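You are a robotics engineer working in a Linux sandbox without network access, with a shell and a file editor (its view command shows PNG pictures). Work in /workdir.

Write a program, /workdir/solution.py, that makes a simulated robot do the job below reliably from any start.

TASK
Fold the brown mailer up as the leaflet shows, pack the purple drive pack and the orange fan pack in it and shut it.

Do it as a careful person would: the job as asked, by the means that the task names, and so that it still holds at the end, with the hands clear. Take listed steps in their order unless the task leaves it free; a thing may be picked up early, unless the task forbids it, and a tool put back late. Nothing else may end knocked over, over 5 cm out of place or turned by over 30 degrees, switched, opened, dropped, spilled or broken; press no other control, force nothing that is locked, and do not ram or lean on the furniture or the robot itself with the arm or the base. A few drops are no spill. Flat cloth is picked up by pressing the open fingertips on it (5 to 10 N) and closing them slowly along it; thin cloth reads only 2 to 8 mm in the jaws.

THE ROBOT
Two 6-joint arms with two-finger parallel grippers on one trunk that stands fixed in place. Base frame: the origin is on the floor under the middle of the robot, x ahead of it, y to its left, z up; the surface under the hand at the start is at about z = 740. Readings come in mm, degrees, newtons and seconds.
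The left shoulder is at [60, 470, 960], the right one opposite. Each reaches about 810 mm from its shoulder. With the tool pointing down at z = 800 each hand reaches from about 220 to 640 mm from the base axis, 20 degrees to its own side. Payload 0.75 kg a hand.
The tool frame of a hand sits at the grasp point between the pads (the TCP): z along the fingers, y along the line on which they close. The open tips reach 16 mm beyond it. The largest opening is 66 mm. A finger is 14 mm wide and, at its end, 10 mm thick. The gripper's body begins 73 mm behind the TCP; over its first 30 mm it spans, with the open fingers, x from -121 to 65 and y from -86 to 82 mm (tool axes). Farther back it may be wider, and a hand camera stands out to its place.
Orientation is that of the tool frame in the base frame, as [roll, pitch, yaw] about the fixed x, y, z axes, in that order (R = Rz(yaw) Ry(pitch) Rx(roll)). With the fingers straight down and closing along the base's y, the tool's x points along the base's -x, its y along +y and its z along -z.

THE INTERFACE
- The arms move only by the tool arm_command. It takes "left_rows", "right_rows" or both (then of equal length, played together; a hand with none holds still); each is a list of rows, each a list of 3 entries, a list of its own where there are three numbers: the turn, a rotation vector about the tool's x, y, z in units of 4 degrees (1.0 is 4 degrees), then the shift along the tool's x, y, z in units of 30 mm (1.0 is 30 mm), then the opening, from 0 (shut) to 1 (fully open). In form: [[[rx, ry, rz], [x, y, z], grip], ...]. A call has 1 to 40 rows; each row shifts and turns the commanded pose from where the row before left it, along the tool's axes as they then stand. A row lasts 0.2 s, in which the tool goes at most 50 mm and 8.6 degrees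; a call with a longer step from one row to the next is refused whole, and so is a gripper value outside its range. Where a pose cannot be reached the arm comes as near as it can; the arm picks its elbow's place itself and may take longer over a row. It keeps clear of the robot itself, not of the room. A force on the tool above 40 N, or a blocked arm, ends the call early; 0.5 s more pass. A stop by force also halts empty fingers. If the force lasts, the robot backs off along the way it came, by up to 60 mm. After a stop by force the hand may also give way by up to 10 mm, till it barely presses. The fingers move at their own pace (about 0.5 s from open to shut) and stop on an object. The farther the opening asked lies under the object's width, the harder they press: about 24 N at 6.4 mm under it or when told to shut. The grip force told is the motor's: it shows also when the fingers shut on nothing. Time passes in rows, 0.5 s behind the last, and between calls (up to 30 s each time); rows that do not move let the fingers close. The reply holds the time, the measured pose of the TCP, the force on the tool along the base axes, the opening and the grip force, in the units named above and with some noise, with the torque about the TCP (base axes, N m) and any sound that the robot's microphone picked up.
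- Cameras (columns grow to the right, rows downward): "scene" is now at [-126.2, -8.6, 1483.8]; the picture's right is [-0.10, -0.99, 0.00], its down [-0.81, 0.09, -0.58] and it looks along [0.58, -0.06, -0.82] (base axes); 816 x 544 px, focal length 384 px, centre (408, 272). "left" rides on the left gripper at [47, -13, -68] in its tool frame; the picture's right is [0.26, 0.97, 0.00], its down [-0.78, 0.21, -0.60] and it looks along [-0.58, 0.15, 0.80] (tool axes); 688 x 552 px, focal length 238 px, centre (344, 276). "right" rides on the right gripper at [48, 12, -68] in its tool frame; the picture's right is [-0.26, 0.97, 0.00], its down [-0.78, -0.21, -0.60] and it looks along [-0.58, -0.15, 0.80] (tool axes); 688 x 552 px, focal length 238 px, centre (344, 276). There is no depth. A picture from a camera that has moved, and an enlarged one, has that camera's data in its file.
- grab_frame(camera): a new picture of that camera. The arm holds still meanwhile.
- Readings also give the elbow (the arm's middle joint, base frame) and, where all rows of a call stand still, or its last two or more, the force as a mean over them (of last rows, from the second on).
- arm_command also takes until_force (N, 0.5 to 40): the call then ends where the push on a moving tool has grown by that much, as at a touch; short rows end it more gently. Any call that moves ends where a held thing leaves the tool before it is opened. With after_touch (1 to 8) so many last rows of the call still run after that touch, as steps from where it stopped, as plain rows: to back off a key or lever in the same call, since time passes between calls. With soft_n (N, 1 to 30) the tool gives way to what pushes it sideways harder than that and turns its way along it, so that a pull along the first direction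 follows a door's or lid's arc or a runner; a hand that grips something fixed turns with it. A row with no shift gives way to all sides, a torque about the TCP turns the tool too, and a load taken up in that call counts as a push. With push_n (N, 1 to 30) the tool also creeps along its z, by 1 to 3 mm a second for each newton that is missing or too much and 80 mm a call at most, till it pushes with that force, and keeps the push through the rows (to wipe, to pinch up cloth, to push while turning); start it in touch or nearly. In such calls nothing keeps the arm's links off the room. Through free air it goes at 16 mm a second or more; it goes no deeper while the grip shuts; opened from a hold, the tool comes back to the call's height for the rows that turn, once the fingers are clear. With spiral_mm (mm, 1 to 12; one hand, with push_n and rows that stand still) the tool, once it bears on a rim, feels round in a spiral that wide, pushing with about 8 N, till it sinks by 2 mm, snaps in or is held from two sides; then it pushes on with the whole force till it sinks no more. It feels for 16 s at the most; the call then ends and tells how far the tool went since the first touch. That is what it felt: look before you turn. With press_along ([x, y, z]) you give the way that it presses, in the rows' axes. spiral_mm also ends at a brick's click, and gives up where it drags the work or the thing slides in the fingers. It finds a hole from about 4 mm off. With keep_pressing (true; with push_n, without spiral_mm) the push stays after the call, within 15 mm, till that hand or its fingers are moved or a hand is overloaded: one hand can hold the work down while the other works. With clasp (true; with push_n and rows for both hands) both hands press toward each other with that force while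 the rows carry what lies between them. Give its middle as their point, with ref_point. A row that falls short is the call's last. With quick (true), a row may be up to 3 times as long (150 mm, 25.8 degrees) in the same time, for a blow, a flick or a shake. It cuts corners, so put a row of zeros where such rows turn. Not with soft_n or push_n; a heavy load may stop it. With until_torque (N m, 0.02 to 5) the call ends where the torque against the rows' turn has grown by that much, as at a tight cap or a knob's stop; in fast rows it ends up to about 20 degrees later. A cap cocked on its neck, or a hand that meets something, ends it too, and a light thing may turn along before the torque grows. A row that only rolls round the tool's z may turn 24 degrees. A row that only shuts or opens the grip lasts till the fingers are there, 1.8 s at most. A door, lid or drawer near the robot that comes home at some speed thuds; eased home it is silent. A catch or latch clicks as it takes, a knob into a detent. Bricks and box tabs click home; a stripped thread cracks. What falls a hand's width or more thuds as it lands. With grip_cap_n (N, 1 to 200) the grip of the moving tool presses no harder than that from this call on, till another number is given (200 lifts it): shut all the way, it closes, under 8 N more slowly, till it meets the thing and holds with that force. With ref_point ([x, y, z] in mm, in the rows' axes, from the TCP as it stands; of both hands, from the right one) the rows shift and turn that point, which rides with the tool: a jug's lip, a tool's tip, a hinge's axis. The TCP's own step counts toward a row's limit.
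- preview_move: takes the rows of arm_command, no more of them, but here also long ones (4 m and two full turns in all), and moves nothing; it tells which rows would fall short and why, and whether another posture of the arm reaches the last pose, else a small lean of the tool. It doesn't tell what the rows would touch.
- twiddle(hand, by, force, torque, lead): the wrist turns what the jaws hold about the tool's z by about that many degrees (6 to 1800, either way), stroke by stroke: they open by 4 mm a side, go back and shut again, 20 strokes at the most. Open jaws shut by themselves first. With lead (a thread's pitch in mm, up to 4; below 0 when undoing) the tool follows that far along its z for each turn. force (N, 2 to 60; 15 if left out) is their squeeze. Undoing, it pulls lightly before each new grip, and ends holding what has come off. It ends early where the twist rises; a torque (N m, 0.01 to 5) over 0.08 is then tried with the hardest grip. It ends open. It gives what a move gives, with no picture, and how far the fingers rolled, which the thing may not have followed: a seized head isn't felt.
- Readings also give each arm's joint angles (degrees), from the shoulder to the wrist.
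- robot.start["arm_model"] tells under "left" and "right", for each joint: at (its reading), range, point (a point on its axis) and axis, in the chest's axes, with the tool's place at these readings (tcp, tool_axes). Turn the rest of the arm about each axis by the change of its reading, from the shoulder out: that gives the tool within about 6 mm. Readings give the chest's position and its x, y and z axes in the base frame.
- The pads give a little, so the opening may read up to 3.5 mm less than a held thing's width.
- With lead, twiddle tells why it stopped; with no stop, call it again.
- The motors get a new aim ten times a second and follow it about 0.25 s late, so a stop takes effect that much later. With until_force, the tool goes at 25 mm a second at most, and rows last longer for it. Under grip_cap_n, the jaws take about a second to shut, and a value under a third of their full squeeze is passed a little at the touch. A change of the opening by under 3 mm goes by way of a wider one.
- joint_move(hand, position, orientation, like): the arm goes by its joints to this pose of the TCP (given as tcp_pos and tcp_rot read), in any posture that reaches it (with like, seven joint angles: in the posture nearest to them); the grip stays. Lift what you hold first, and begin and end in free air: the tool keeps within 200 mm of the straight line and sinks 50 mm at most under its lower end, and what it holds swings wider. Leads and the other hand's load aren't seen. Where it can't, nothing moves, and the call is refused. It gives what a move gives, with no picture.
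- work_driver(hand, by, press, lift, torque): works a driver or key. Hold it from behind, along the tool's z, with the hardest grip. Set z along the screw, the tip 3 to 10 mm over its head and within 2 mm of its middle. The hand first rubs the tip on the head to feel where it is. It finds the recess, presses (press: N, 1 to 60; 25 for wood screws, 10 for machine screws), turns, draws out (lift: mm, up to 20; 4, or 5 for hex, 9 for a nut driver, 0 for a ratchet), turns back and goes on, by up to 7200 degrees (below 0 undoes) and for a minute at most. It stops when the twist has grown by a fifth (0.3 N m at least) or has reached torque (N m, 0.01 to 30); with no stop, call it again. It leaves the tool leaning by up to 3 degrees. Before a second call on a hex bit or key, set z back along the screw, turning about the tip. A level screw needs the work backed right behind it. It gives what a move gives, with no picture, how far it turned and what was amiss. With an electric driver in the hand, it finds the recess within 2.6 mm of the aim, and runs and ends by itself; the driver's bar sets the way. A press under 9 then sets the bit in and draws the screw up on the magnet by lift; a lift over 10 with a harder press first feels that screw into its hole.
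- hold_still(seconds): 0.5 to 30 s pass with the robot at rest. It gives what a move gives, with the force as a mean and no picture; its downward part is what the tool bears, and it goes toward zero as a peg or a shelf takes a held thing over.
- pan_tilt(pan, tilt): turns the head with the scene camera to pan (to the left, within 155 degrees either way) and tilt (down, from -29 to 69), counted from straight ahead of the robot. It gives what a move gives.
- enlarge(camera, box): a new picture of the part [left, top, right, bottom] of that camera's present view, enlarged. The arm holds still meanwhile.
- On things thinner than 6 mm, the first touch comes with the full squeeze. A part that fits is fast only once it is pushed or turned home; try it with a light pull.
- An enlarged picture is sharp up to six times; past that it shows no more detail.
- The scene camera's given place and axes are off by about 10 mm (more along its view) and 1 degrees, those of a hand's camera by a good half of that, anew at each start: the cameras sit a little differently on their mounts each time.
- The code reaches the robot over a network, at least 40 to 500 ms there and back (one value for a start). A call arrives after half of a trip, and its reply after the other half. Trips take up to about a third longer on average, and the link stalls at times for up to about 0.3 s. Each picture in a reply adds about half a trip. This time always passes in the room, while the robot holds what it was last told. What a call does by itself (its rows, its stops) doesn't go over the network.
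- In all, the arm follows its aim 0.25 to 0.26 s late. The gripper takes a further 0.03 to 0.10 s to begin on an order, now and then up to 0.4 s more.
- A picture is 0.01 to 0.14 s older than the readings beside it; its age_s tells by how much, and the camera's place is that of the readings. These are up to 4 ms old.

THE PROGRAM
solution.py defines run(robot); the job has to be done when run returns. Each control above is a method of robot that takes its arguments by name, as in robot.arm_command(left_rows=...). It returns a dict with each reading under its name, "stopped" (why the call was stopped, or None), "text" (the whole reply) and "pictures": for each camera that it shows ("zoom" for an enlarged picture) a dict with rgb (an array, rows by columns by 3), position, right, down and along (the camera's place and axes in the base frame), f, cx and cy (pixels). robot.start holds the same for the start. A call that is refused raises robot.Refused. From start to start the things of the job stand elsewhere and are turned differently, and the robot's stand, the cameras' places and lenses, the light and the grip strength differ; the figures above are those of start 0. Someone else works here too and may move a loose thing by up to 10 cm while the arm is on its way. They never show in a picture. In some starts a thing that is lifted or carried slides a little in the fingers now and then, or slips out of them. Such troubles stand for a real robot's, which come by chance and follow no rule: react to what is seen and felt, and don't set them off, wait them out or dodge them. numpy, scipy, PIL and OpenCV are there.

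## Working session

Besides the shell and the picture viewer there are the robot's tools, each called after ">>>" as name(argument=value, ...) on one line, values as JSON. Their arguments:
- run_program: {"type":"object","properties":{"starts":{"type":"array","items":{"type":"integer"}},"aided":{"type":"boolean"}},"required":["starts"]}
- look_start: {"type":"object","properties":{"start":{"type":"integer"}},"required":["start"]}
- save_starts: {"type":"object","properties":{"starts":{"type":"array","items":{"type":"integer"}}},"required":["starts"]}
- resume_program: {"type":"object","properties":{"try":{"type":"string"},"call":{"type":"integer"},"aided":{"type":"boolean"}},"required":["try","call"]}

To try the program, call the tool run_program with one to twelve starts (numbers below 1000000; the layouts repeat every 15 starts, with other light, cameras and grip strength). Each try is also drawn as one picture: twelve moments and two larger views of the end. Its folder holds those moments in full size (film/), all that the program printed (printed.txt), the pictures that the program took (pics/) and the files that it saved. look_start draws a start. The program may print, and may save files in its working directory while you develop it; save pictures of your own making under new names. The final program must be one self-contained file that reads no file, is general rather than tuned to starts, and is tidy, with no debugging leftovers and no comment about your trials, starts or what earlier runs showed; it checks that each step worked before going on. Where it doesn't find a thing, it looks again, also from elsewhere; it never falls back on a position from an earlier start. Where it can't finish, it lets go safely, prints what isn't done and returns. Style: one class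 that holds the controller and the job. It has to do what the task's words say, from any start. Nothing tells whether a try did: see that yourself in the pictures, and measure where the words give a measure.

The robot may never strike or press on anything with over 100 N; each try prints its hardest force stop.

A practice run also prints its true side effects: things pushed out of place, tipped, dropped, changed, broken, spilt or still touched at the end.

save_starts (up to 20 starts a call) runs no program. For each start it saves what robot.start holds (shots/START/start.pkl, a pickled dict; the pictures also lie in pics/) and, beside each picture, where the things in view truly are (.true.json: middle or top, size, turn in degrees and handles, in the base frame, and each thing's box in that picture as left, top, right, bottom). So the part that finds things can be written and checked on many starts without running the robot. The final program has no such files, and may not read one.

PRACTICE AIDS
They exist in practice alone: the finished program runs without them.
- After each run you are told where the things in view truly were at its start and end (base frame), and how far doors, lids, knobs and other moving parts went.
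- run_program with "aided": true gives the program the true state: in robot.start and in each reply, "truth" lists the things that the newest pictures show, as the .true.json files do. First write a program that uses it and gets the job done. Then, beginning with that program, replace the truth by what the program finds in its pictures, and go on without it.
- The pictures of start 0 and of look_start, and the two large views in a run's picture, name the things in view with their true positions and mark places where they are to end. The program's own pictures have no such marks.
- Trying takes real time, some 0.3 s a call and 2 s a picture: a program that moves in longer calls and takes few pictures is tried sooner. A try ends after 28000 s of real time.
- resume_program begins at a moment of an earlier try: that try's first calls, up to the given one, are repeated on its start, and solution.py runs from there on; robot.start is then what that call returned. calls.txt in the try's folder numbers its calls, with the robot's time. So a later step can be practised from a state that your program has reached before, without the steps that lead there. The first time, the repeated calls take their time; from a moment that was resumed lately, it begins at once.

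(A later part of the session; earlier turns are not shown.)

```bash
cd /workdir; wc -l src/*.py; cat /tmp/job.py
```

```text
  117 src/a_head.py
   37 src/b_kin.py
   74 src/c_model.py
  201 src/d_vision.py
  209 src/e_find.py
  265 src/f_move.py
   41 src/g_job.py
  161 src/g_plan.py
  236 src/h_fold.py
  155 src/h_pack.py
   98 src/i_shut.py
   85 src/j_work.py
    4 src/z_run.py
 1683 total

def job(j): j.work()
```

```bash
cd /workdir; cat src/h_fold.py; cat dev/reach.py
```

```text
    # ---------------------------------------------------------------- folding

    def set_down(self, hand, place, R, force, grip=0, surface=2, over=120):
        """Puts the fingertips on the card or the table and leaves them pressing there."""
        p = vec(*place[:2], surface + 7 * abs(R[2, 0]) + (grip / 2 + 10) * abs(R[2, 1]))
        self.travel(hand, p + 25 * Z, R, grip, over)
        self.look(hand)
        self.go(hand, (p + 10 * Z, R), (p + 1.5 * Z,), pace=5)
        self.go(hand, (p, None, None, -force * Z), least=3)

    @staticmethod
    def behind(hinge, out, upright):
        """A function that gives the pose with a finger's leading corner at an angle and a distance from a hinge."""
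        def pose(angle, distance, lean, push=0.0, press=0.0):
            swing = turn(np.cross(Z, out), lean)
            corner = vec(*hinge, 0) + distance * (out * cos(angle) + Z * sin(angle))
            return corner + swing @ (10 * out + 7 * abs(upright[2, 0]) * Z), swing @ upright, None, -push * out - press * Z
        return pose

    def pry(self, hand, pose, radius, start, tilt):
        """Raises a flat panel by pressing the back of a finger on its edge and following that edge up and inward.

        The hand leans outward by start at first and by tilt at the end.
        """
        def at(angle, *rest):
            p, *others = pose(angle, *rest)
            return p + level * Z, *others

        self.set_down(hand, *pose(0, radius + 6, start)[:2], 8, surface=0, over=90)
        level, push = self.lag(hand)[2], 9 + self.effort
        self.go(hand, at(0, radius, start, push + 4, 6), pace=1.5)
        self.go(hand, at(0, radius, start, push, 2), least=2)
        self.go(hand, at(4, radius, start, push, -2), *[at(a, radius, start, push - (push - 6) * a / 25) for a in (11, 18, 25)],
                at(35, radius, 0.6 * start, 4.5), at(45, radius - 1, 0, 3), at(56, radius - 5, tilt, 1.5), pace=4)

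    def raise_front(self, hand):
        """Raises the front wall and over-bends it, while the other hand holds the floor down."""
        s = SIDE[hand]
        pose = self.behind((-48.5, 30 * s), -U, down(-90 * s, 8))
        self.set_down(OTHER[hand], (40, -5 * s), down(90 * s, 42), 15)
        if self.angle('front') < 35:
            self.pry(hand, pose, 55.8, -20, 5)
        else:
            self.travel(hand, *pose(20, 62, -12)[:2], 0, over=90)
            self.go(hand, pose(25, 48, -8), pose(45, 45, 0), pace=5)
        self.go(hand, pose(70, 45, 5), pose(90, 42, 5), pace=4)
        self.go(hand, *[pose(a, 42, 10) for a in (105, 120, 135, 145, 153)], pace=4)
        self.call('hold_still', seconds=20)
        self.go(hand, *[pose(a, 42, 5) for a in (145, 130, 110, 90, 70)], pace=8)
        self.expect({'front': 86, 'left front ear': -12, 'right front ear': -12}, (8, 5, 5), (3, 1, 1))
        self.park(hand, 90)
        self.park(OTHER[hand])

    def on_wing(self, hand, back, lid, wing=0, grip=0, press=0, v=110):
        """The pose in which a hand pinches its wing, or the lid through it, from the side."""
        s = SIDE[hand]
        R, t = self.panel(hand + ' wing', {'back': back, 'lid': lid, hand + ' wing': wing})
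        return R @ vec(158, v * s, 1) + t, R @ down(-90 * s, 90, -90 * s), grip, -press * Z

    def lift_lid(self, hand):
        """Pries up a wing of the flat lid, pinches it, and swings the lid and the back wall upright by it."""
        s, other = SIDE[hand], OTHER[hand]
        self.set_down(other, (155, -50 * s), down(55 * s, 44), 15)
        self.expect({'back': 0, 'lid': 0}, 1, 1)
        pose = self.behind((155, 87.5 * s), s * V, down(0, 20))
        self.pry(hand, pose, 46.9, -12, 10)
        self.go(hand, pose(45, 44, 10), (vec(158, 150 * s, 30),), pace=6)
        self.expect({hand + ' wing': 28})
        R = self.on_wing(hand, 0, 0, 45)[1]
        self.go(hand, (vec(158, 140 * s, 32), R, 36))
        self.go(hand, (vec(158, 114 * s, 21), R, 24), self.on_wing(hand, 0, 0, 45, 18), pace=5)
        self.pinch(hand)
        self.expect({hand + ' wing': 45})
        self.set_down(other, (-5, -30 * s), across(other, 20, 12), 15)
        self.go(hand, *[self.on_wing(hand, a, 0, 45 - a / 2) for a in range(10, 91, 10)], pace=8)
        self.expect({'back': 90, 'lid': 0, hand + ' wing': 0})
        self.pinch(hand)
        self.go(hand, self.on_wing(hand, 90, 0, 0, 0, 7), least=2)
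        self.park(other)

    def take_lid(self, hand, v):
        """Pinches the standing lid from the side, so far from its middle."""
        self.travel(hand, *self.on_wing(hand, self.angle('back'), self.angle('lid'), v=165)[:2], 40, over=130)
        self.look(hand)
        back, lid = self.angle('back'), self.angle('lid')
        self.go(hand, self.on_wing(hand, back, lid, 0, 40, v=150), self.on_wing(hand, back, lid, 0, 30, v=v), pace=12)
        self.pinch(hand)
        self.go(hand, (None, None, None, -4 * Z), least=2)

    def leave_lid(self, hand, v):
        """Lets the lid go while still pressing, so that its spring does not shift the mailer."""
        self.go(hand, self.on_wing(hand, 85, -17, 0, 0, 6, v), pace=4, least=3)
        self.squeeze(hand, 40)
        self.go(hand, (None, None, None, 0 * Z), self.on_wing(hand, 85, -17, 0, 40, v=165))
        self.expect({'back': 84, 'lid': -17}, 4)

    def raise_back(self, hand):
        """Raises the back wall by the lid's wing, and over-bends it by pressing down on it."""
        if self.angle('back') < 45:
            self.lift_lid(hand)
        else:
            self.take_lid(hand, 110)
        self.go(hand, *[self.on_wing(hand, 90 + a, -0.8 * a, -0.38 * a, 0, 7 - a / 12) for a in range(10, 61, 10)], pace=5)
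        self.call('hold_still', seconds=20)
        self.go(hand, self.on_wing(hand, 135, -36, -14), self.on_wing(hand, 115, -28, -7, 0, 2), self.on_wing(hand, 100, -22, 0, 0, 5), pace=8)
        self.leave_lid(hand, 110)
        self.expect({hand + ' wing': 0})
        self.doubt(POSE, (4, 4, 2))

    def hold(self, hand):
        """Has a hand press the mailer down: by the standing lid, or, once its wing is folded, by a side wall's rim."""
        s = SIDE[hand]
        rim = vec(0, 97 * s, 56.5)
        if self.holder == hand and (self.grip[hand] == 0 or (np.abs(self.tip(hand) - rim) < (12, 6, 7)).all()):
            return
        self.free_holder()
        if self.angle(hand + ' wing') < 45:
            self.take_lid(hand, 68)
            self.go(hand, self.on_wing(hand, 90, -22, 0, 0, 10, v=68), pace=4, least=2)
            self.expect({'back': 88, 'lid': -20}, 3, 1)
            self.doubt(POSE, (3, 3, 1))
        else:
            self.travel(hand, rim + vec(0, 30 * s, 35), down(-90 * s, 36, 180), 60, over=110)
            self.look(hand)
            self.go(hand, (rim + 12 * Z,), (rim + 2 * Z,), pace=6)
            self.go(hand, (rim, None, None, -15 * Z - 4.5 * s * V), least=5)
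        self.holder = hand

    def free_holder(self):
        hand, self.holder = self.holder, None
        if hand:
            if self.grip[hand] == 0:
                self.leave_lid(hand, 68)
            self.park(hand)

    def fold_ear(self, hand, wall):
        """Sweeps an ear round with a leaning finger, low down so that its wall is not bent."""
        s, out, name = SIDE[hand], (-1 if wall == 'front' else 1), f'{hand} {wall} ear'
        reach = 139 + 3 * out + 10 * (30 < self.angle(name) < 75)

        def pose(angle, radius=33, height=17 + out):
            p = vec(out * (48.5 - radius * sin(angle)), s * (93.5 + radius * cos(angle)), height)
            if wall == 'back':
                return p, down(s * np.interp(angle, (30, 120), (-90, -68)), 42), 0
            opening = np.interp(angle, (15, 70, 100, 140), (0, 42, 42, 26))
            return p - U * (opening / 2 + min(opening, 5)), down(-90 * s, 42), opening

        self.hold(OTHER[hand])
        if wall == 'back':
            self.travel(hand, vec(75, 161 * s, 58), down(-90 * s, 42), 0, over=100)
            self.look(hand)
            self.go(hand, pose(-40, 42), pace=10)
        else:
            self.travel(hand, vec(-90, 140 * s, 70), down(-90 * s, 12), 0, over=100)
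            self.look(hand)
            self.go(hand, (vec(-90, 127 * s, 28),), (vec(-71, 126 * s, 24), down(-90 * s, 22)), pace=7)
        self.go(hand, *[pose(a) for a in np.linspace(-20, reach, 11)], pace=5)
        self.call('hold_still', seconds=10)
        self.go(hand, *[pose(a) for a in np.linspace(reach, 50, 6)], pose(45, 45, 28), pose(30, 70, 60), pace=8)
        self.expect({name: 85}, 10)

    def astride(self, hand, v, z, lean, opening):
        """The pose over a side wall in which the inner fingertip's pad is at v and z."""
        s = SIDE[hand]
        twist = 0.8 * max(lean - 8, 0) + max(v - 125, 0) * (0.16 + max(s * self.x[1], 0) / 700)
        return (vec(0, s * (v + opening / 2 * cos(lean)), z - opening / 2 * sin(lean)),
                turn(Z, s * twist) @ across(hand, lean, 5), opening)

    def steps(self, hand, *steps, pace=5):
        for step in steps:
            self.go(hand, self.astride(hand, *step), pace=pace)
            if np.linalg.norm(self.lag(hand)) > 12:
                raise Failed(f'the {hand} fingers are caught on the side wall')

    def raise_side(self, hand, walls):
        """Raises a side wall, and presses its narrow top down flat so that the lower of its two creases is folded."""
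        s, angles = SIDE[hand], None
        if self.angle(walls[0]) < 18:
            self.pry(hand, self.behind((0, 156.4 * s), s * V, down(0, 8, 180)), 55.9, -15, 5)
            self.steps(hand, (170, 62, 10, 0), (145, 79, 15, 0), (115, 88, 20, 0), (100, 88, 20, 0))
            self.steps(hand, (140, 95, 20, 0), (210, 85, 20, 0), pace=12)
            self.expect(dict(zip(walls, (27, 7, 32))), 6)
            angles = dict(zip(walls, ((0, 27), (0, 7), (0, 16, 32))))
        else:
            self.travel(hand, *self.astride(hand, 210, 85, 20, 0))
        self.look(hand, angles)
        if self.angle(walls[0]) < 12:
            raise Failed(f'the {hand} side wall did not come up')
        self.steps(hand, (210, 18, 20, 0), pace=12)
        self.steps(hand, (178, 19, 20, 0), (150, 32, 20, 0), (128, 43, 20, 0), (112, 48, 15, 0), (110, 60, 8, 0), (106, 71, 4, 0))
        self.steps(hand, (99, 71, 2, 0), pace=2)
        self.call('hold_still', seconds=8)
        self.steps(hand, (96, 66, 0, 0), (95, 62, 0, 0), pace=2)
        self.press_top(hand, 10)
        self.expect(dict(zip(walls, (52, 56, 35))), 15)

    def press_top(self, hand, seconds):
        s = SIDE[hand]
        self.go(hand, self.astride(hand, 95, 61, 0, 0) + (-10 * Z - 2 * s * V,), pace=2, least=4)
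        self.go(hand, self.astride(hand, 92, 58, 0, 0) + (-20 * Z - 7 * s * V,), pace=2, least=6)
        self.go(hand, self.astride(hand, 92, 58, -5, 0) + (-20 * Z - 2 * s * V,), pace=2, least=3)
        self.call('hold_still', seconds=seconds)
        self.go(hand, (None, None, None, 0 * Z), least=3)
        self.steps(hand, (90, 67, 0, 0))

    def roll_side(self, hand):
        """The inner finger rolls the side wall over the ears, while the outer finger backs it."""
        self.steps(hand, (86, 68, 5, 66), (88, 60, 28, 66), (81, 59, 27, 52), (62, 57, 19, 46), (66, 42, 12, 33), (76, 31, 5, 22))
        self.steps(hand, (72, 22, 2, 28), (74, 18, 0, 26), (84, 18, 0, 20), pace=3)

    def seat_tab(self, hand):
        """Pinches the two walls together, and draws the inner one down with a light grip till its tab clicks home."""
        self.squeeze(hand, 0)
        self.squeeze(hand, 3.5)
        self.go(hand, (self.aimed(hand)[0] - 6 * Z, None, None, -15 * Z), pace=1.5)
        self.go(hand, (None, None, None, -3 * Z), least=2)
        self.squeeze(hand, 22)
        self.go(hand, (None, None, None, 0 * Z), self.astride(hand, 83, 100, 0, 22), pace=8)

    def fold_side(self, hand, walls):
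        """Stands a side wall up, rolls its inner half over the ears and latches it in the floor."""
        if self.angle(walls[0]) < 84 or not self.clicks:
            self.clicks = 0
            self.hold(OTHER[hand])
            self.raise_side(hand, walls)
        if not self.clicks:
            self.roll_side(hand)
            self.seat_tab(hand)
            self.expect(dict.fromkeys(walls, 80), (15, 8, 15))
        if not self.clicks:
            self.steps(hand, (95, 90, 0, 0), (95, 64, 0, 0))
            self.press_top(hand, 1)
        if not self.clicks:
            raise Failed(f'the {hand} tab did not click home')
        self.expect(dict.fromkeys(walls + [hand + ' front ear', hand + ' back ear'], 90), 0.5, 0)
"""reach.py x,y,yaw ...: joint / platform / hand margins of solution.py's job per step (fast, never fails on limits)"""
src=open('/workdir/dev/dry.py').read(); exec(src[:src.index('for P in')])
import multiprocessing as mp
def solve(s,h,p,R,near=None):
    o,M=s.frame(); q=s.inverse(h,o+M@(p-TIP*R[:,2]),M@R)
    f=sys._getframe(1).f_code.co_name
    if f not in('move','travel'): return MailerJob.solve(s,h,p,R,near)
    if q is not None and near is not None: q[5]=near[5]+(q[5]-near[5]+180)%360-180
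    return q
def where():
    f=sys._getframe(); L=[]
    while f:
        if f.f_code.co_filename=='solution.py' and f.f_code.co_name not in('play','move','go','travel','steps','set_down','pry','squeeze'): L.append(f'{f.f_code.co_name}:{f.f_lineno}')
        f=f.f_back
    return L[0]
def play(s,tracks):
    w=where(); s.stage=w.split(':')[0]; w=w.split(':')[1]
    for h,t in tracks.items():
        for q,g,F in t[::-2]:
            p,R=s.forward(h,q)[:2]; X=s.body_points(h,g)[:6*63]@R.T+p
            s.note(h[0]+' plat',np.maximum(X[:,0]-180,X[:,2]-845).min(),w); s.note(h[0]+' q4',q[4]-6,w)
            m=np.minimum(q-LOW,HIGH-q); s.note(h[0]+f' q{m.argmin()}',m.min()-3,w); s.note(h[0]+' q2',q[2]-15,w)
            s.note('hands',MailerJob.clearance(s,{**s.aim,h:q},{**s.grip,h:g})-8,w)
        s.aim[h],s.grip[h],s.load[h]=t[-1]
Mock.solve=solve; Mock.play=play; Mock.room=lambda s,*a:99
def one(P):
    j=Mock(type("R",(),dict(start=S))); j.worst={}; j.stage=''; j.rows=0; j.x[:3]=P; j.A={}
    for h in HANDS: j.aim[h]=j.inverse(h,vec(330,390*SIDE[h],996),down(0,0))
    try: job(j); e=''
    except RuntimeError as x: e=f'FAILED {x}'
    except Failed as x: e=f'FAILED {x} {[f.name for f in traceback.extract_tb(x.__traceback__)][2:4]}'
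    return f'{P} {e} '+'; '.join(f'{k[0]}:{w} {k[1]} {v:.0f}' for k,(v,w) in j.worst.items() if v<-.5)
with mp.Pool(2) as pool:
    for r in pool.imap(one,[tuple(map(int,a.split(','))) for a in sys.argv[1:]]): print(r,flush=True)
```

```bash
cd /workdir; cat src/a_head.py src/b_kin.py src/f_move.py
```

```text
"""Fold a roll-end mailer from its flat blank, pack two packs in it and shut it.

Places are in the mailer's frame unless said otherwise: the origin lies on the table under the middle of its
floor, u points to the lid, v to the left and z up. A hand's place is that of its fingertips. Units: mm, degrees, N.
"""
import re
from contextlib import suppress

import cv2
import numpy as np
from scipy.optimize import least_squares
from scipy.spatial.transform import Rotation

HANDS = ('left', 'right')
SIDE = {'left': 1, 'right': -1}
OTHER = {'left': 'right', 'right': 'left'}
TABLE = 740.0
TIP = 16.0
WRIST = 199.8
JAWS = 66.0
U, V, Z = np.eye(3)
CELL = 3.0
BENCH_X, BENCH_Y = np.arange(150, 780, CELL), np.arange(-540, 540, CELL)
PACKS = {'orange': (50.0, 50.0, 17.0), 'purple': (105.0, 38.0, 16.0)}
STOWED = {'orange': -55.0, 'purple': 28.5}

# Joints from the shoulder out: limits, and how far the motors' aim must lead for weight, friction and each N m.
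# The second rows count for each metre that the wrist stands out from the shoulder.
LOW = np.array([-174, -103, 3, -174, -104, -174.0])
HIGH = np.array([174, 69, 177, 174, 125, 174.0])
SAG = np.array([[0, 0, -0.38, 0, 0, 0], [0, -2.9, 0, 0, 0, 0]])
FRICTION = np.array([[0.18, 0.47, 0.45, 0.2, 0.28, 0.22], [0, 1.3, 0, 0, 0, 0]])
GIVE = np.array([0.2, 0.28, 0.23, 1.1, 0.5, 1.1])

# Where each unknown lies in the estimator's state.
POSE, FOLDS, HEAD = slice(0, 3), slice(3, 19), slice(19, 25)
OFFSET = {'left': slice(25, 31), 'right': slice(31, 37)}
PLAY = {'left': slice(37, 43), 'right': slice(43, 49)}
MOUNT = {'left': slice(49, 55), 'right': slice(55, 61)}


def vec(*values):
    return np.array(values, float)


def sin(a):
    return np.sin(np.radians(a))


def cos(a):
    return np.cos(np.radians(a))


def turn(axis, angle=None):
    """Rotation about an axis, or by a rotation vector."""
    return Rotation.from_rotvec(np.multiply(axis, 1.0 if angle is None else angle), degrees=True).as_matrix()


def rotvec(rotation):
    return Rotation.from_matrix(rotation).as_rotvec(degrees=True)


def down(azimuth, tilt, roll=0):
    """Fingers down, their tips swung toward the azimuth; at roll 0 they close level, with the camera below."""
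    return turn(Z, azimuth) @ turn(V, 180 - tilt) @ turn(Z, roll)


def across(hand, lean, tilt):
    """Fingers down and closing along v, with the hand leaning out to its side and tilted toward the robot."""
    return turn(U, -SIDE[hand] * lean) @ down(0, tilt, 180)


def blank():
    """The panels as they lie flat: parent, the way that each points, and its outline from hinge end to hinge end."""
    def both(half):
        return half + [(u, -v) for u, v in half[::-1]]

    panels = {
        'floor': (None, U, both([(-48.5, 95.7), (48.5, 95.7)])),
        'front': ('floor', -U, both([(-48.5, 93.5), (-104.3, 93.5), (-104.3, 11), (-96.5, 7.8), (-93.3, 0.1)])),
        'back': ('floor', U, both([(48.5, 93.5), (104.4, 93.5)])),
        'lid': ('back', U, both([(104.4, 87.5), (199.1, 87.5)])),
        'tuck': ('lid', U, both([(199.1, 83), (229, 83), (237.3, 81.4), (244.2, 76.8), (248.7, 69.8), (250.3, 61.5)]))}
    ear = [(50.3, 93.5), (50.3, 133.8), (54, 137.3), (86, 137.3), (101, 112.2), (102.8, 93.5)]
    for hand, s in SIDE.items():
        for name, parent, outline in (
                ('front ear', 'front', [(-u, v) for u, v in ear]),
                ('back ear', 'back', ear),
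                ('outer', 'floor', [(-49.1, 95.7), (-49.1, 151.7), (49.1, 151.7), (49.1, 95.7)]),
                ('top', hand + ' outer', [(-46.2, 151.7), (-46, 156.4), (46, 156.4), (46.2, 151.7)]),
                ('inner', hand + ' top', [(-46, 156.4), (-43.1, 210.4), (-10, 210.4), (-8.5, 212.3), (8.5, 212.3),
                                          (10, 210.4), (43.1, 210.4), (46, 156.4)]),
                ('wing', 'lid', [(106, 87.5), (109, 98.5), (116, 110), (127, 121.3), (146, 134.4), (177.5, 134.4),
                                 (194, 87.5)])):
            panels[f'{hand} {name}'] = (parent, s * V, [(u, s * v) for u, v in outline])
    return panels


class Failed(Exception):
    """A step that did not work."""


class MailerJob:
    """Sees, moves and does the job."""

    def __init__(self, robot):
        self.robot = robot
        self.reading = dict(robot.start)
        self.random = np.random.default_rng(0)
        self.sent, self.aim, self.load, self.grip, self.packs = {}, {}, {}, {}, {}
        self.held, self.trim = dict.fromkeys(HANDS), dict.fromkeys(HANDS, 0.0)
        self.holder, self.clicks, self.effort = None, 0, 0
        self.build_model()
        self.start_estimate()
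        self.take_readings()
        for hand in HANDS:
            self.grip[hand] = min(self.reading[hand + '_gripper_width'], JAWS)

    # ---------------------------------------------------------------- arm geometry

    @staticmethod
    def forward(hand, q):
        """TCP, tool axes, and a point and an axis of each joint, in the base frame."""
        s = SIDE[hand]
        p, R, points, axes = vec(60, 470 * s, 960), np.eye(3), [], []
        for axis, angle, link in ((-s * Z, q[0], (0, 0, 0)), (V, q[1], (59.55, 0, 300)), (V, q[2] - 90, (300, 0, 0)),
                                  (-s * U, q[3], (0, 0, 0)), (V, q[4], (0, 0, 0)), (-s * U, q[5], (WRIST, 0, 0))):
            points.append(p)
            axes.append(R @ axis)
            R = R @ turn(axis, angle)
            p = p + R @ link
        return p, np.c_[-R[:, 2], R[:, 1], R[:, 0]], np.array(points), np.array(axes)

    @staticmethod
    def inverse(hand, p, R):
        """Joint angles for a pose of the TCP, or None beyond the reach."""
        s = SIDE[hand]
        w = p - WRIST * R[:, 2] - (60, 470 * s, 960)
        d, upper, fore = np.linalg.norm(w), np.hypot(59.55, 300), 300
        if d >= upper + fore:
            return None
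        waist, rise, a, b = np.degrees([np.arctan2(w[1], w[0]), np.arcsin(w[2] / d),
                                        np.arccos((upper ** 2 + d * d - fore ** 2) / (2 * upper * d)),
                                        np.arccos((fore ** 2 + d * d - upper ** 2) / (2 * fore * d))])
        shoulder = 90 - rise - a - np.degrees(np.arctan2(59.55, 300))
        wrist = (turn(Z, waist) @ turn(V, b - rise)).T @ np.c_[R[:, 2], R[:, 1], -R[:, 0]]
        e = Rotation.from_matrix(wrist).as_euler('XYX', degrees=True)
        return vec(-s * waist, shoulder, b - rise + 90 - shoulder, -s * e[0], e[1], -s * e[2])

    def read_pose(self, hand):
        return vec(*self.reading[hand + '_tcp_pos']), Rotation.from_euler('xyz', self.reading[hand + '_tcp_rot'], degrees=True).as_matrix()

    def joints(self, hand):
        return self.inverse(hand, *self.read_pose(hand))

    # ---------------------------------------------------------------- moving

    def call(self, name, **arguments):
        try:
            reply = getattr(self.robot, name)(**arguments)
        except self.robot.Refused as refusal:
            raise Failed(f'{name} was refused ({refusal})') from refusal
        self.reading.update(reply)
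        self.clicks += 'click' in reply['text']
        return reply

    def take_readings(self):
        """Both hands aim at where they stand, as they do after a stop."""
        for hand in HANDS:
            self.sent[hand], self.aim[hand], self.load[hand] = self.read_pose(hand), self.joints(hand), np.zeros(3)

    def led(self, hand, q, sliding, push):
        """Where the motors must aim to bring the soft joints to q against weight, friction and a push."""
        p, R, points, axes = self.forward(hand, q)
        stretch = vec(1, np.linalg.norm((points[4] - points[0])[:2]) / 1000)
        torques = np.cross(axes, p + TIP * R[:, 2] - points) @ push / 1000
        return q + self.trim[hand] + stretch @ SAG + stretch @ FRICTION * sliding + GIVE * torques

    def settle(self, hand):
        """A move by the joints on the spot: after it the commanded pose is known exactly."""
        q = self.led(hand, self.aim[hand], 0, self.load[hand])
        p, R = self.sent[hand] = self.forward(hand, q)[:2]
        self.call('joint_move', hand=hand, position=list(p), like=list(np.insert(q, 2, 0)),
                  orientation=list(Rotation.from_matrix(R).as_euler('xyz', degrees=True)))

    def frame(self):
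        return vec(*self.x[:2], TABLE), turn(Z, self.x[2])

    def error(self, hand):
        return self.x[OFFSET[hand]] + self.x[PLAY[hand]]

    def pose_at(self, hand, q):
        """The fingertips' true place and axes at these joint readings."""
        origin, axes = self.frame()
        p, R = self.forward(hand, q + self.error(hand))[:2]
        return (p + TIP * R[:, 2] - origin) @ axes, axes.T @ R

    def tip(self, hand):
        return self.pose_at(hand, self.joints(hand))[0]

    def aimed(self, hand):
        return self.pose_at(hand, self.aim[hand])

    def lag(self, hand):
        """How far the fingertips are off their aim."""
        return self.tip(hand) - self.aimed(hand)[0]

    def solve(self, hand, p, R, near=None):
        """The joint readings that put the fingertips there, or None.

        On a way on from the joints near, the hand may lean or roll a little off where the arm's range ends.
        """
        origin, axes = self.frame()
        p, R = origin + axes @ p, axes @ R
        if near is not None:
            arm = p - (WRIST + TIP) * R[:, 2] - (60, 470 * SIDE[hand], 960)
            length = np.linalg.norm(arm)
            short = np.clip(length - 606 * cos(max(12 - np.degrees(arm[2] / length), 9)), 0, 35)
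            R = turn(np.cross(R[:, 2], arm / length), np.degrees(short / (WRIST + TIP))) @ R
        q = self.inverse(hand, p - TIP * R[:, 2], R)
        if q is None:
            return None
        q -= self.error(hand)
        if near is not None:
            roll = near[5] + (q[5] - near[5] + 180) % 360 - 180
            q[5] = roll - np.clip(roll - np.clip(roll, LOW[5], HIGH[5]), -10, 10)
        return q if (q >= LOW - 1e-6).all() and (q <= HIGH + 1e-6).all() else None

    @staticmethod
    def body(hand, grip):
        """The hand as boxes in its tool frame: lower and upper corners."""
        y, w = -13 * SIDE[hand], grip / 2
        boxes = [(-22, 27, -80, 80, -98, -73), (-42, 18, -23, 23, -135, -95), (-121, -70, -22, 22, -138, -95),
                 (-75, -40, -22, 22, -135, -112), (25, 64, y - 13, y + 13, -92, -68), (-30, 30, -30, 30, -230, -135)]
        for x, y, low, high in ((8, 11, -2, 16), (14, 16, -20, -2), (21, 22, -38, -20), (28, 27, -73, -38)):
            boxes += [(-x, x, w, w + y, low, high), (-x, x, -w - y, -w, low, high)]
        return vec(*boxes)[:, ::2], vec(*boxes)[:, 1::2]

    def body_points(self, hand, grip):
        low, high = self.body(hand, grip)
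        grid = np.mgrid[0:1:3j, 0:1:7j, 0:1:3j].reshape(3, -1).T
        return (low[:, None] + grid * (high - low)[:, None]).reshape(-1, 3)

    def clearance(self, joints, grips):
        """The gap between the two hands."""
        poses = {hand: self.forward(hand, joints[hand] + self.error(hand))[:2] for hand in HANDS}
        gap = np.inf
        if np.linalg.norm(poses['left'][0] - poses['right'][0]) < 400:
            for hand, other in OTHER.items():
                points = self.body_points(hand, grips[hand]) @ poses[hand][1].T + poses[hand][0]
                points = (points - poses[other][0]) @ poses[other][1]
                low, high = self.body(other, grips[other])
                outside = np.maximum(0, np.maximum(low[:, None] - points, points - high[:, None]))
                gap = min(gap, np.linalg.norm(outside, axis=2).min())
        return gap

    def move(self, paths, pace=20.0, least=1):
        """Takes each hand through its list of (place, axes, opening, push); what is None or left out stays."""
        axes = self.frame()[1]
        now = {hand: [*self.aimed(hand), self.grip[hand], self.load[hand] @ axes] for hand in paths}
        tracks = {hand: [] for hand in paths}
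        for k in range(max(map(len, paths.values()))):
            goals, count = {}, least
            for hand, path in paths.items():
                given = (*path[min(k, len(path) - 1)], None, None, None)
                goals[hand] = [old if new is None else np.array(new, float) for old, new in zip(now[hand], given)]
                count = max(count, np.linalg.norm(goals[hand][0] - now[hand][0]) / pace,
                            np.linalg.norm(rotvec(now[hand][1].T @ goals[hand][1])) / min(6.5, 2 + pace / 2))
            count = int(np.ceil(count))
            for hand, (p, R, grip, push) in goals.items():
                p0, R0, grip0, push0 = now[hand]
                for t in np.arange(1, count + 1) / count:
                    near = tracks[hand][-1][0] if tracks[hand] else self.aim[hand]
                    q = self.solve(hand, p0 + t * (p - p0), R0 @ turn(t * rotvec(R0.T @ R)), near)
                    if q is None:
                        raise Failed(f'the {hand} hand cannot reach {np.round(p)}')
                    tracks[hand].append((q, grip0 + t * (grip - grip0), axes @ (push0 + t * (push - push0))))
            now = goals
        self.play(tracks)

    def go(self, hand, *path, pace=20.0, least=1):
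        self.move({hand: path}, pace, least)

    def play(self, tracks):
        """Sends tracks of (joints, opening, push)."""
        steps = len(next(iter(tracks.values())))
        gap = self.clearance(self.aim, self.grip)
        for k in range(steps):
            joints = {**self.aim, **{hand: track[k][0] for hand, track in tracks.items()}}
            if self.clearance(joints, {**self.grip, **{hand: track[k][1] for hand, track in tracks.items()}}) < min(2, gap):
                raise Failed('the hands would meet')
        rows = {hand + '_rows': [] for hand in tracks}
        for hand, track in tracks.items():
            trailing = self.joints(hand)
            for k, (q, grip, push) in enumerate(track + 3 * track[-1:]):
                sliding = np.clip((q - trailing) / 0.02, -1, 1) * (k < steps + 2)
                trailing = trailing + 0.4 * (q - trailing)
                p, R = self.forward(hand, self.led(hand, q, sliding, push))[:2]
                p0, R0 = self.sent[hand]
                spin, shift = rotvec(R0.T @ R), (p - p0) @ R0
                spin *= 8.5 / max(np.linalg.norm(spin), 8.5)
                shift *= 49 / max(np.linalg.norm(shift), 49)
                rows[hand + '_rows'].append([list(spin / 4), list(shift / 30), float(np.clip(grip / JAWS, 0, 1))])
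                self.sent[hand] = p0 + R0 @ shift, R0 @ turn(spin)
            self.aim[hand], self.grip[hand], self.load[hand] = track[-1]
        for k in range(0, steps + 3, 40):
            stopped = self.call('arm_command', **{name: part[k:k + 40] for name, part in rows.items()})['stopped']
            if stopped:
                idle = {hand: (self.aim[hand], self.load[hand]) for hand in HANDS if hand not in tracks}
                self.take_readings()
                row = re.search(r'row (\d+).*left the tool', stopped)
                if not row:
                    raise Failed(f'a hand was stopped ({stopped})')
                for hand in HANDS:
                    self.aim[hand], self.load[hand] = idle.get(hand, (self.aim[hand], self.load[hand]))
                    self.settle(hand)
                return self.play({hand: track[min(k + int(row[1]), steps - 1):] for hand, track in tracks.items()})

    def squeeze(self, hand, opening, rows=2):
        """Moves the fingers alone, which no sudden giving of the card can stop."""
        self.grip[hand] = opening
        self.call('arm_command', **{hand + '_rows': rows * [[[0, 0, 0], [0, 0, 0], opening / JAWS]]})

    def pinch(self, hand):
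        self.squeeze(hand, 0, 3)
        if self.reading[hand + '_gripper_width'] < 0.4:
            raise Failed(f'the {hand} fingers missed the card')

    def let_up(self, hand):
        """Takes the push off before the fingertips move, so that they drag nothing along."""
        self.go(hand, (None, None, None, 2 * Z), (self.aimed(hand)[0] + 6 * Z, None, None, 0 * Z), least=3)
        self.doubt(POSE, (3, 3, 1))

    def room(self, hand, q, grip):
        """The gap between a hand, with what it holds, and the mailer."""
        Rs, ts = self.placed(self.x)
        p, R = self.forward(hand, q + self.error(hand))[:2]
        points = (np.einsum('nij,nj->ni', Rs[self.skin[0]], self.skin[1]) + ts[self.skin[0]] - p) @ R
        low, high = self.body(hand, grip)
        if self.held[hand]:
            half = vec(*PACKS[self.held[hand]]) * (0.5, 0.5, 1)
            low, high = np.vstack([low, TIP * Z - half]), np.vstack([high, TIP * Z + half])
        return np.linalg.norm(np.maximum(0, np.maximum(low[:, None] - points, points - high[:, None])), axis=2).min()

    def route(self, hand, places, first, last):
        """Joints along straight lines through places, as the wrist turns by its joints from first to last; or None."""
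        lengths = np.cumsum(np.r_[0, np.linalg.norm(np.diff(places, axis=0), axis=1) + 1])
        count = int(max(np.abs(last - first).sum() / 9, np.abs(last - first).max() / 6, lengths[-1] / 30)) + 2
        route = []
        for t in np.arange(1, count + 1) / count:
            q = first + t * (last - first)
            place = vec(*[np.interp(t * lengths[-1], lengths, k) for k in np.transpose(places)])
            straight = self.solve(hand, place, self.pose_at(hand, q)[1], q)
            if straight is None and len(places) > 2:
                return None
            route.append(q if straight is None else straight)
        return route

    def travel(self, hand, p, R, grip=None, over=120):
        """Up to a height, across by a way that is clear of the mailer, and down to a pose."""
        if self.load[hand].any():
            self.let_up(hand)
        p, (p0, R0) = vec(*p), self.aimed(hand)
        grip = self.grip[hand] if grip is None else grip
        first, last = (place + max(0, over - place[2]) * Z for place in (p0, p))
        ends = self.solve(hand, first, R0, self.aim[hand]), self.solve(hand, last, R, np.zeros(6))
        if ends[0] is None or ends[1] is None:
            raise Failed(f'the {hand} hand cannot reach {np.round(p)}')
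        wanted, best = min(20, *(self.room(hand, q, grip) - 2 for q in ends)), (-1, None)
        for detour in ((), [(-20, 230, 130)], [(-20, 150, 200)], [(-50, 100, 130), (0, 280, 130)], [(-20, 60, 240)], [(140, 260, 150)]):
            detour = sorted((vec(*place) * (1, SIDE[hand], 1) for place in detour), key=lambda place: np.linalg.norm(place - first))
            route = self.route(hand, [first, *detour, last], *ends)
            gap = min(self.room(hand, q, max(grip, self.grip[hand])) for q in route) if route else -1
            best = max(best, (gap, route), key=lambda option: option[0])
            if gap >= wanted:
                break
        if best[0] < min(wanted, 4):
            raise Failed(f'the {hand} hand has no clear way to {np.round(p)}')
        if p0[2] < over:
            self.go(hand, (first,), pace=30)
        self.play({hand: [(q, grip, np.zeros(3)) for q in best[1]]})
        if np.linalg.norm(self.lag(hand)) > 8:
            self.settle(hand)
        self.learn_trim(hand)
        if p[2] < over:
            self.go(hand, (p,), pace=25)
            self.learn_trim(hand)

    def learn_trim(self, hand):
        """In free air, what the joints fall short of their aim is led by from now on."""
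        self.trim[hand] = np.clip(self.trim[hand] + 0.4 * np.clip(self.aim[hand] - self.joints(hand), -0.6, 0.6), -1.5, 1.5)

    def park(self, hand, over=120):
        """Out of the head camera's way, beside the work."""
        origin, axes = self.frame()
        place = (vec(330, 390 * SIDE[hand], 980) - origin) @ axes
        if np.linalg.norm(self.aimed(hand)[0] - place) > 20:
            self.travel(hand, place, axes.T @ down(0, 0), over=over)

    def let_go(self):
        """From wherever a step has ended: frees the card, draws each hand back along its fingers and parks it."""
        hands = sorted(HANDS, key=lambda hand: hand == self.holder)
        self.holder = None
        self.doubt(FOLDS, 2 * self.slack[FOLDS])
        for hand in hands:
            with suppress(Failed):
                if self.load[hand].any():
                    self.go(hand, (None, None, None, 0 * Z), least=3)
                width = self.reading[hand + '_gripper_width']
                if width > 0.4 and not self.held[hand]:
                    self.go(hand, (None, None, min(width + 40, JAWS)), least=4)
                p, R = self.aimed(hand)
                if p[2] < 220:
                    self.go(hand, (p - 20 * R[:, 2] + 5 * Z,), pace=5)
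                    self.go(hand, (p - 100 * R[:, 2] + 5 * Z,), pace=12)
        for hand in hands:
            with suppress(Failed):
                self.settle(hand)
                self.park(hand)
```

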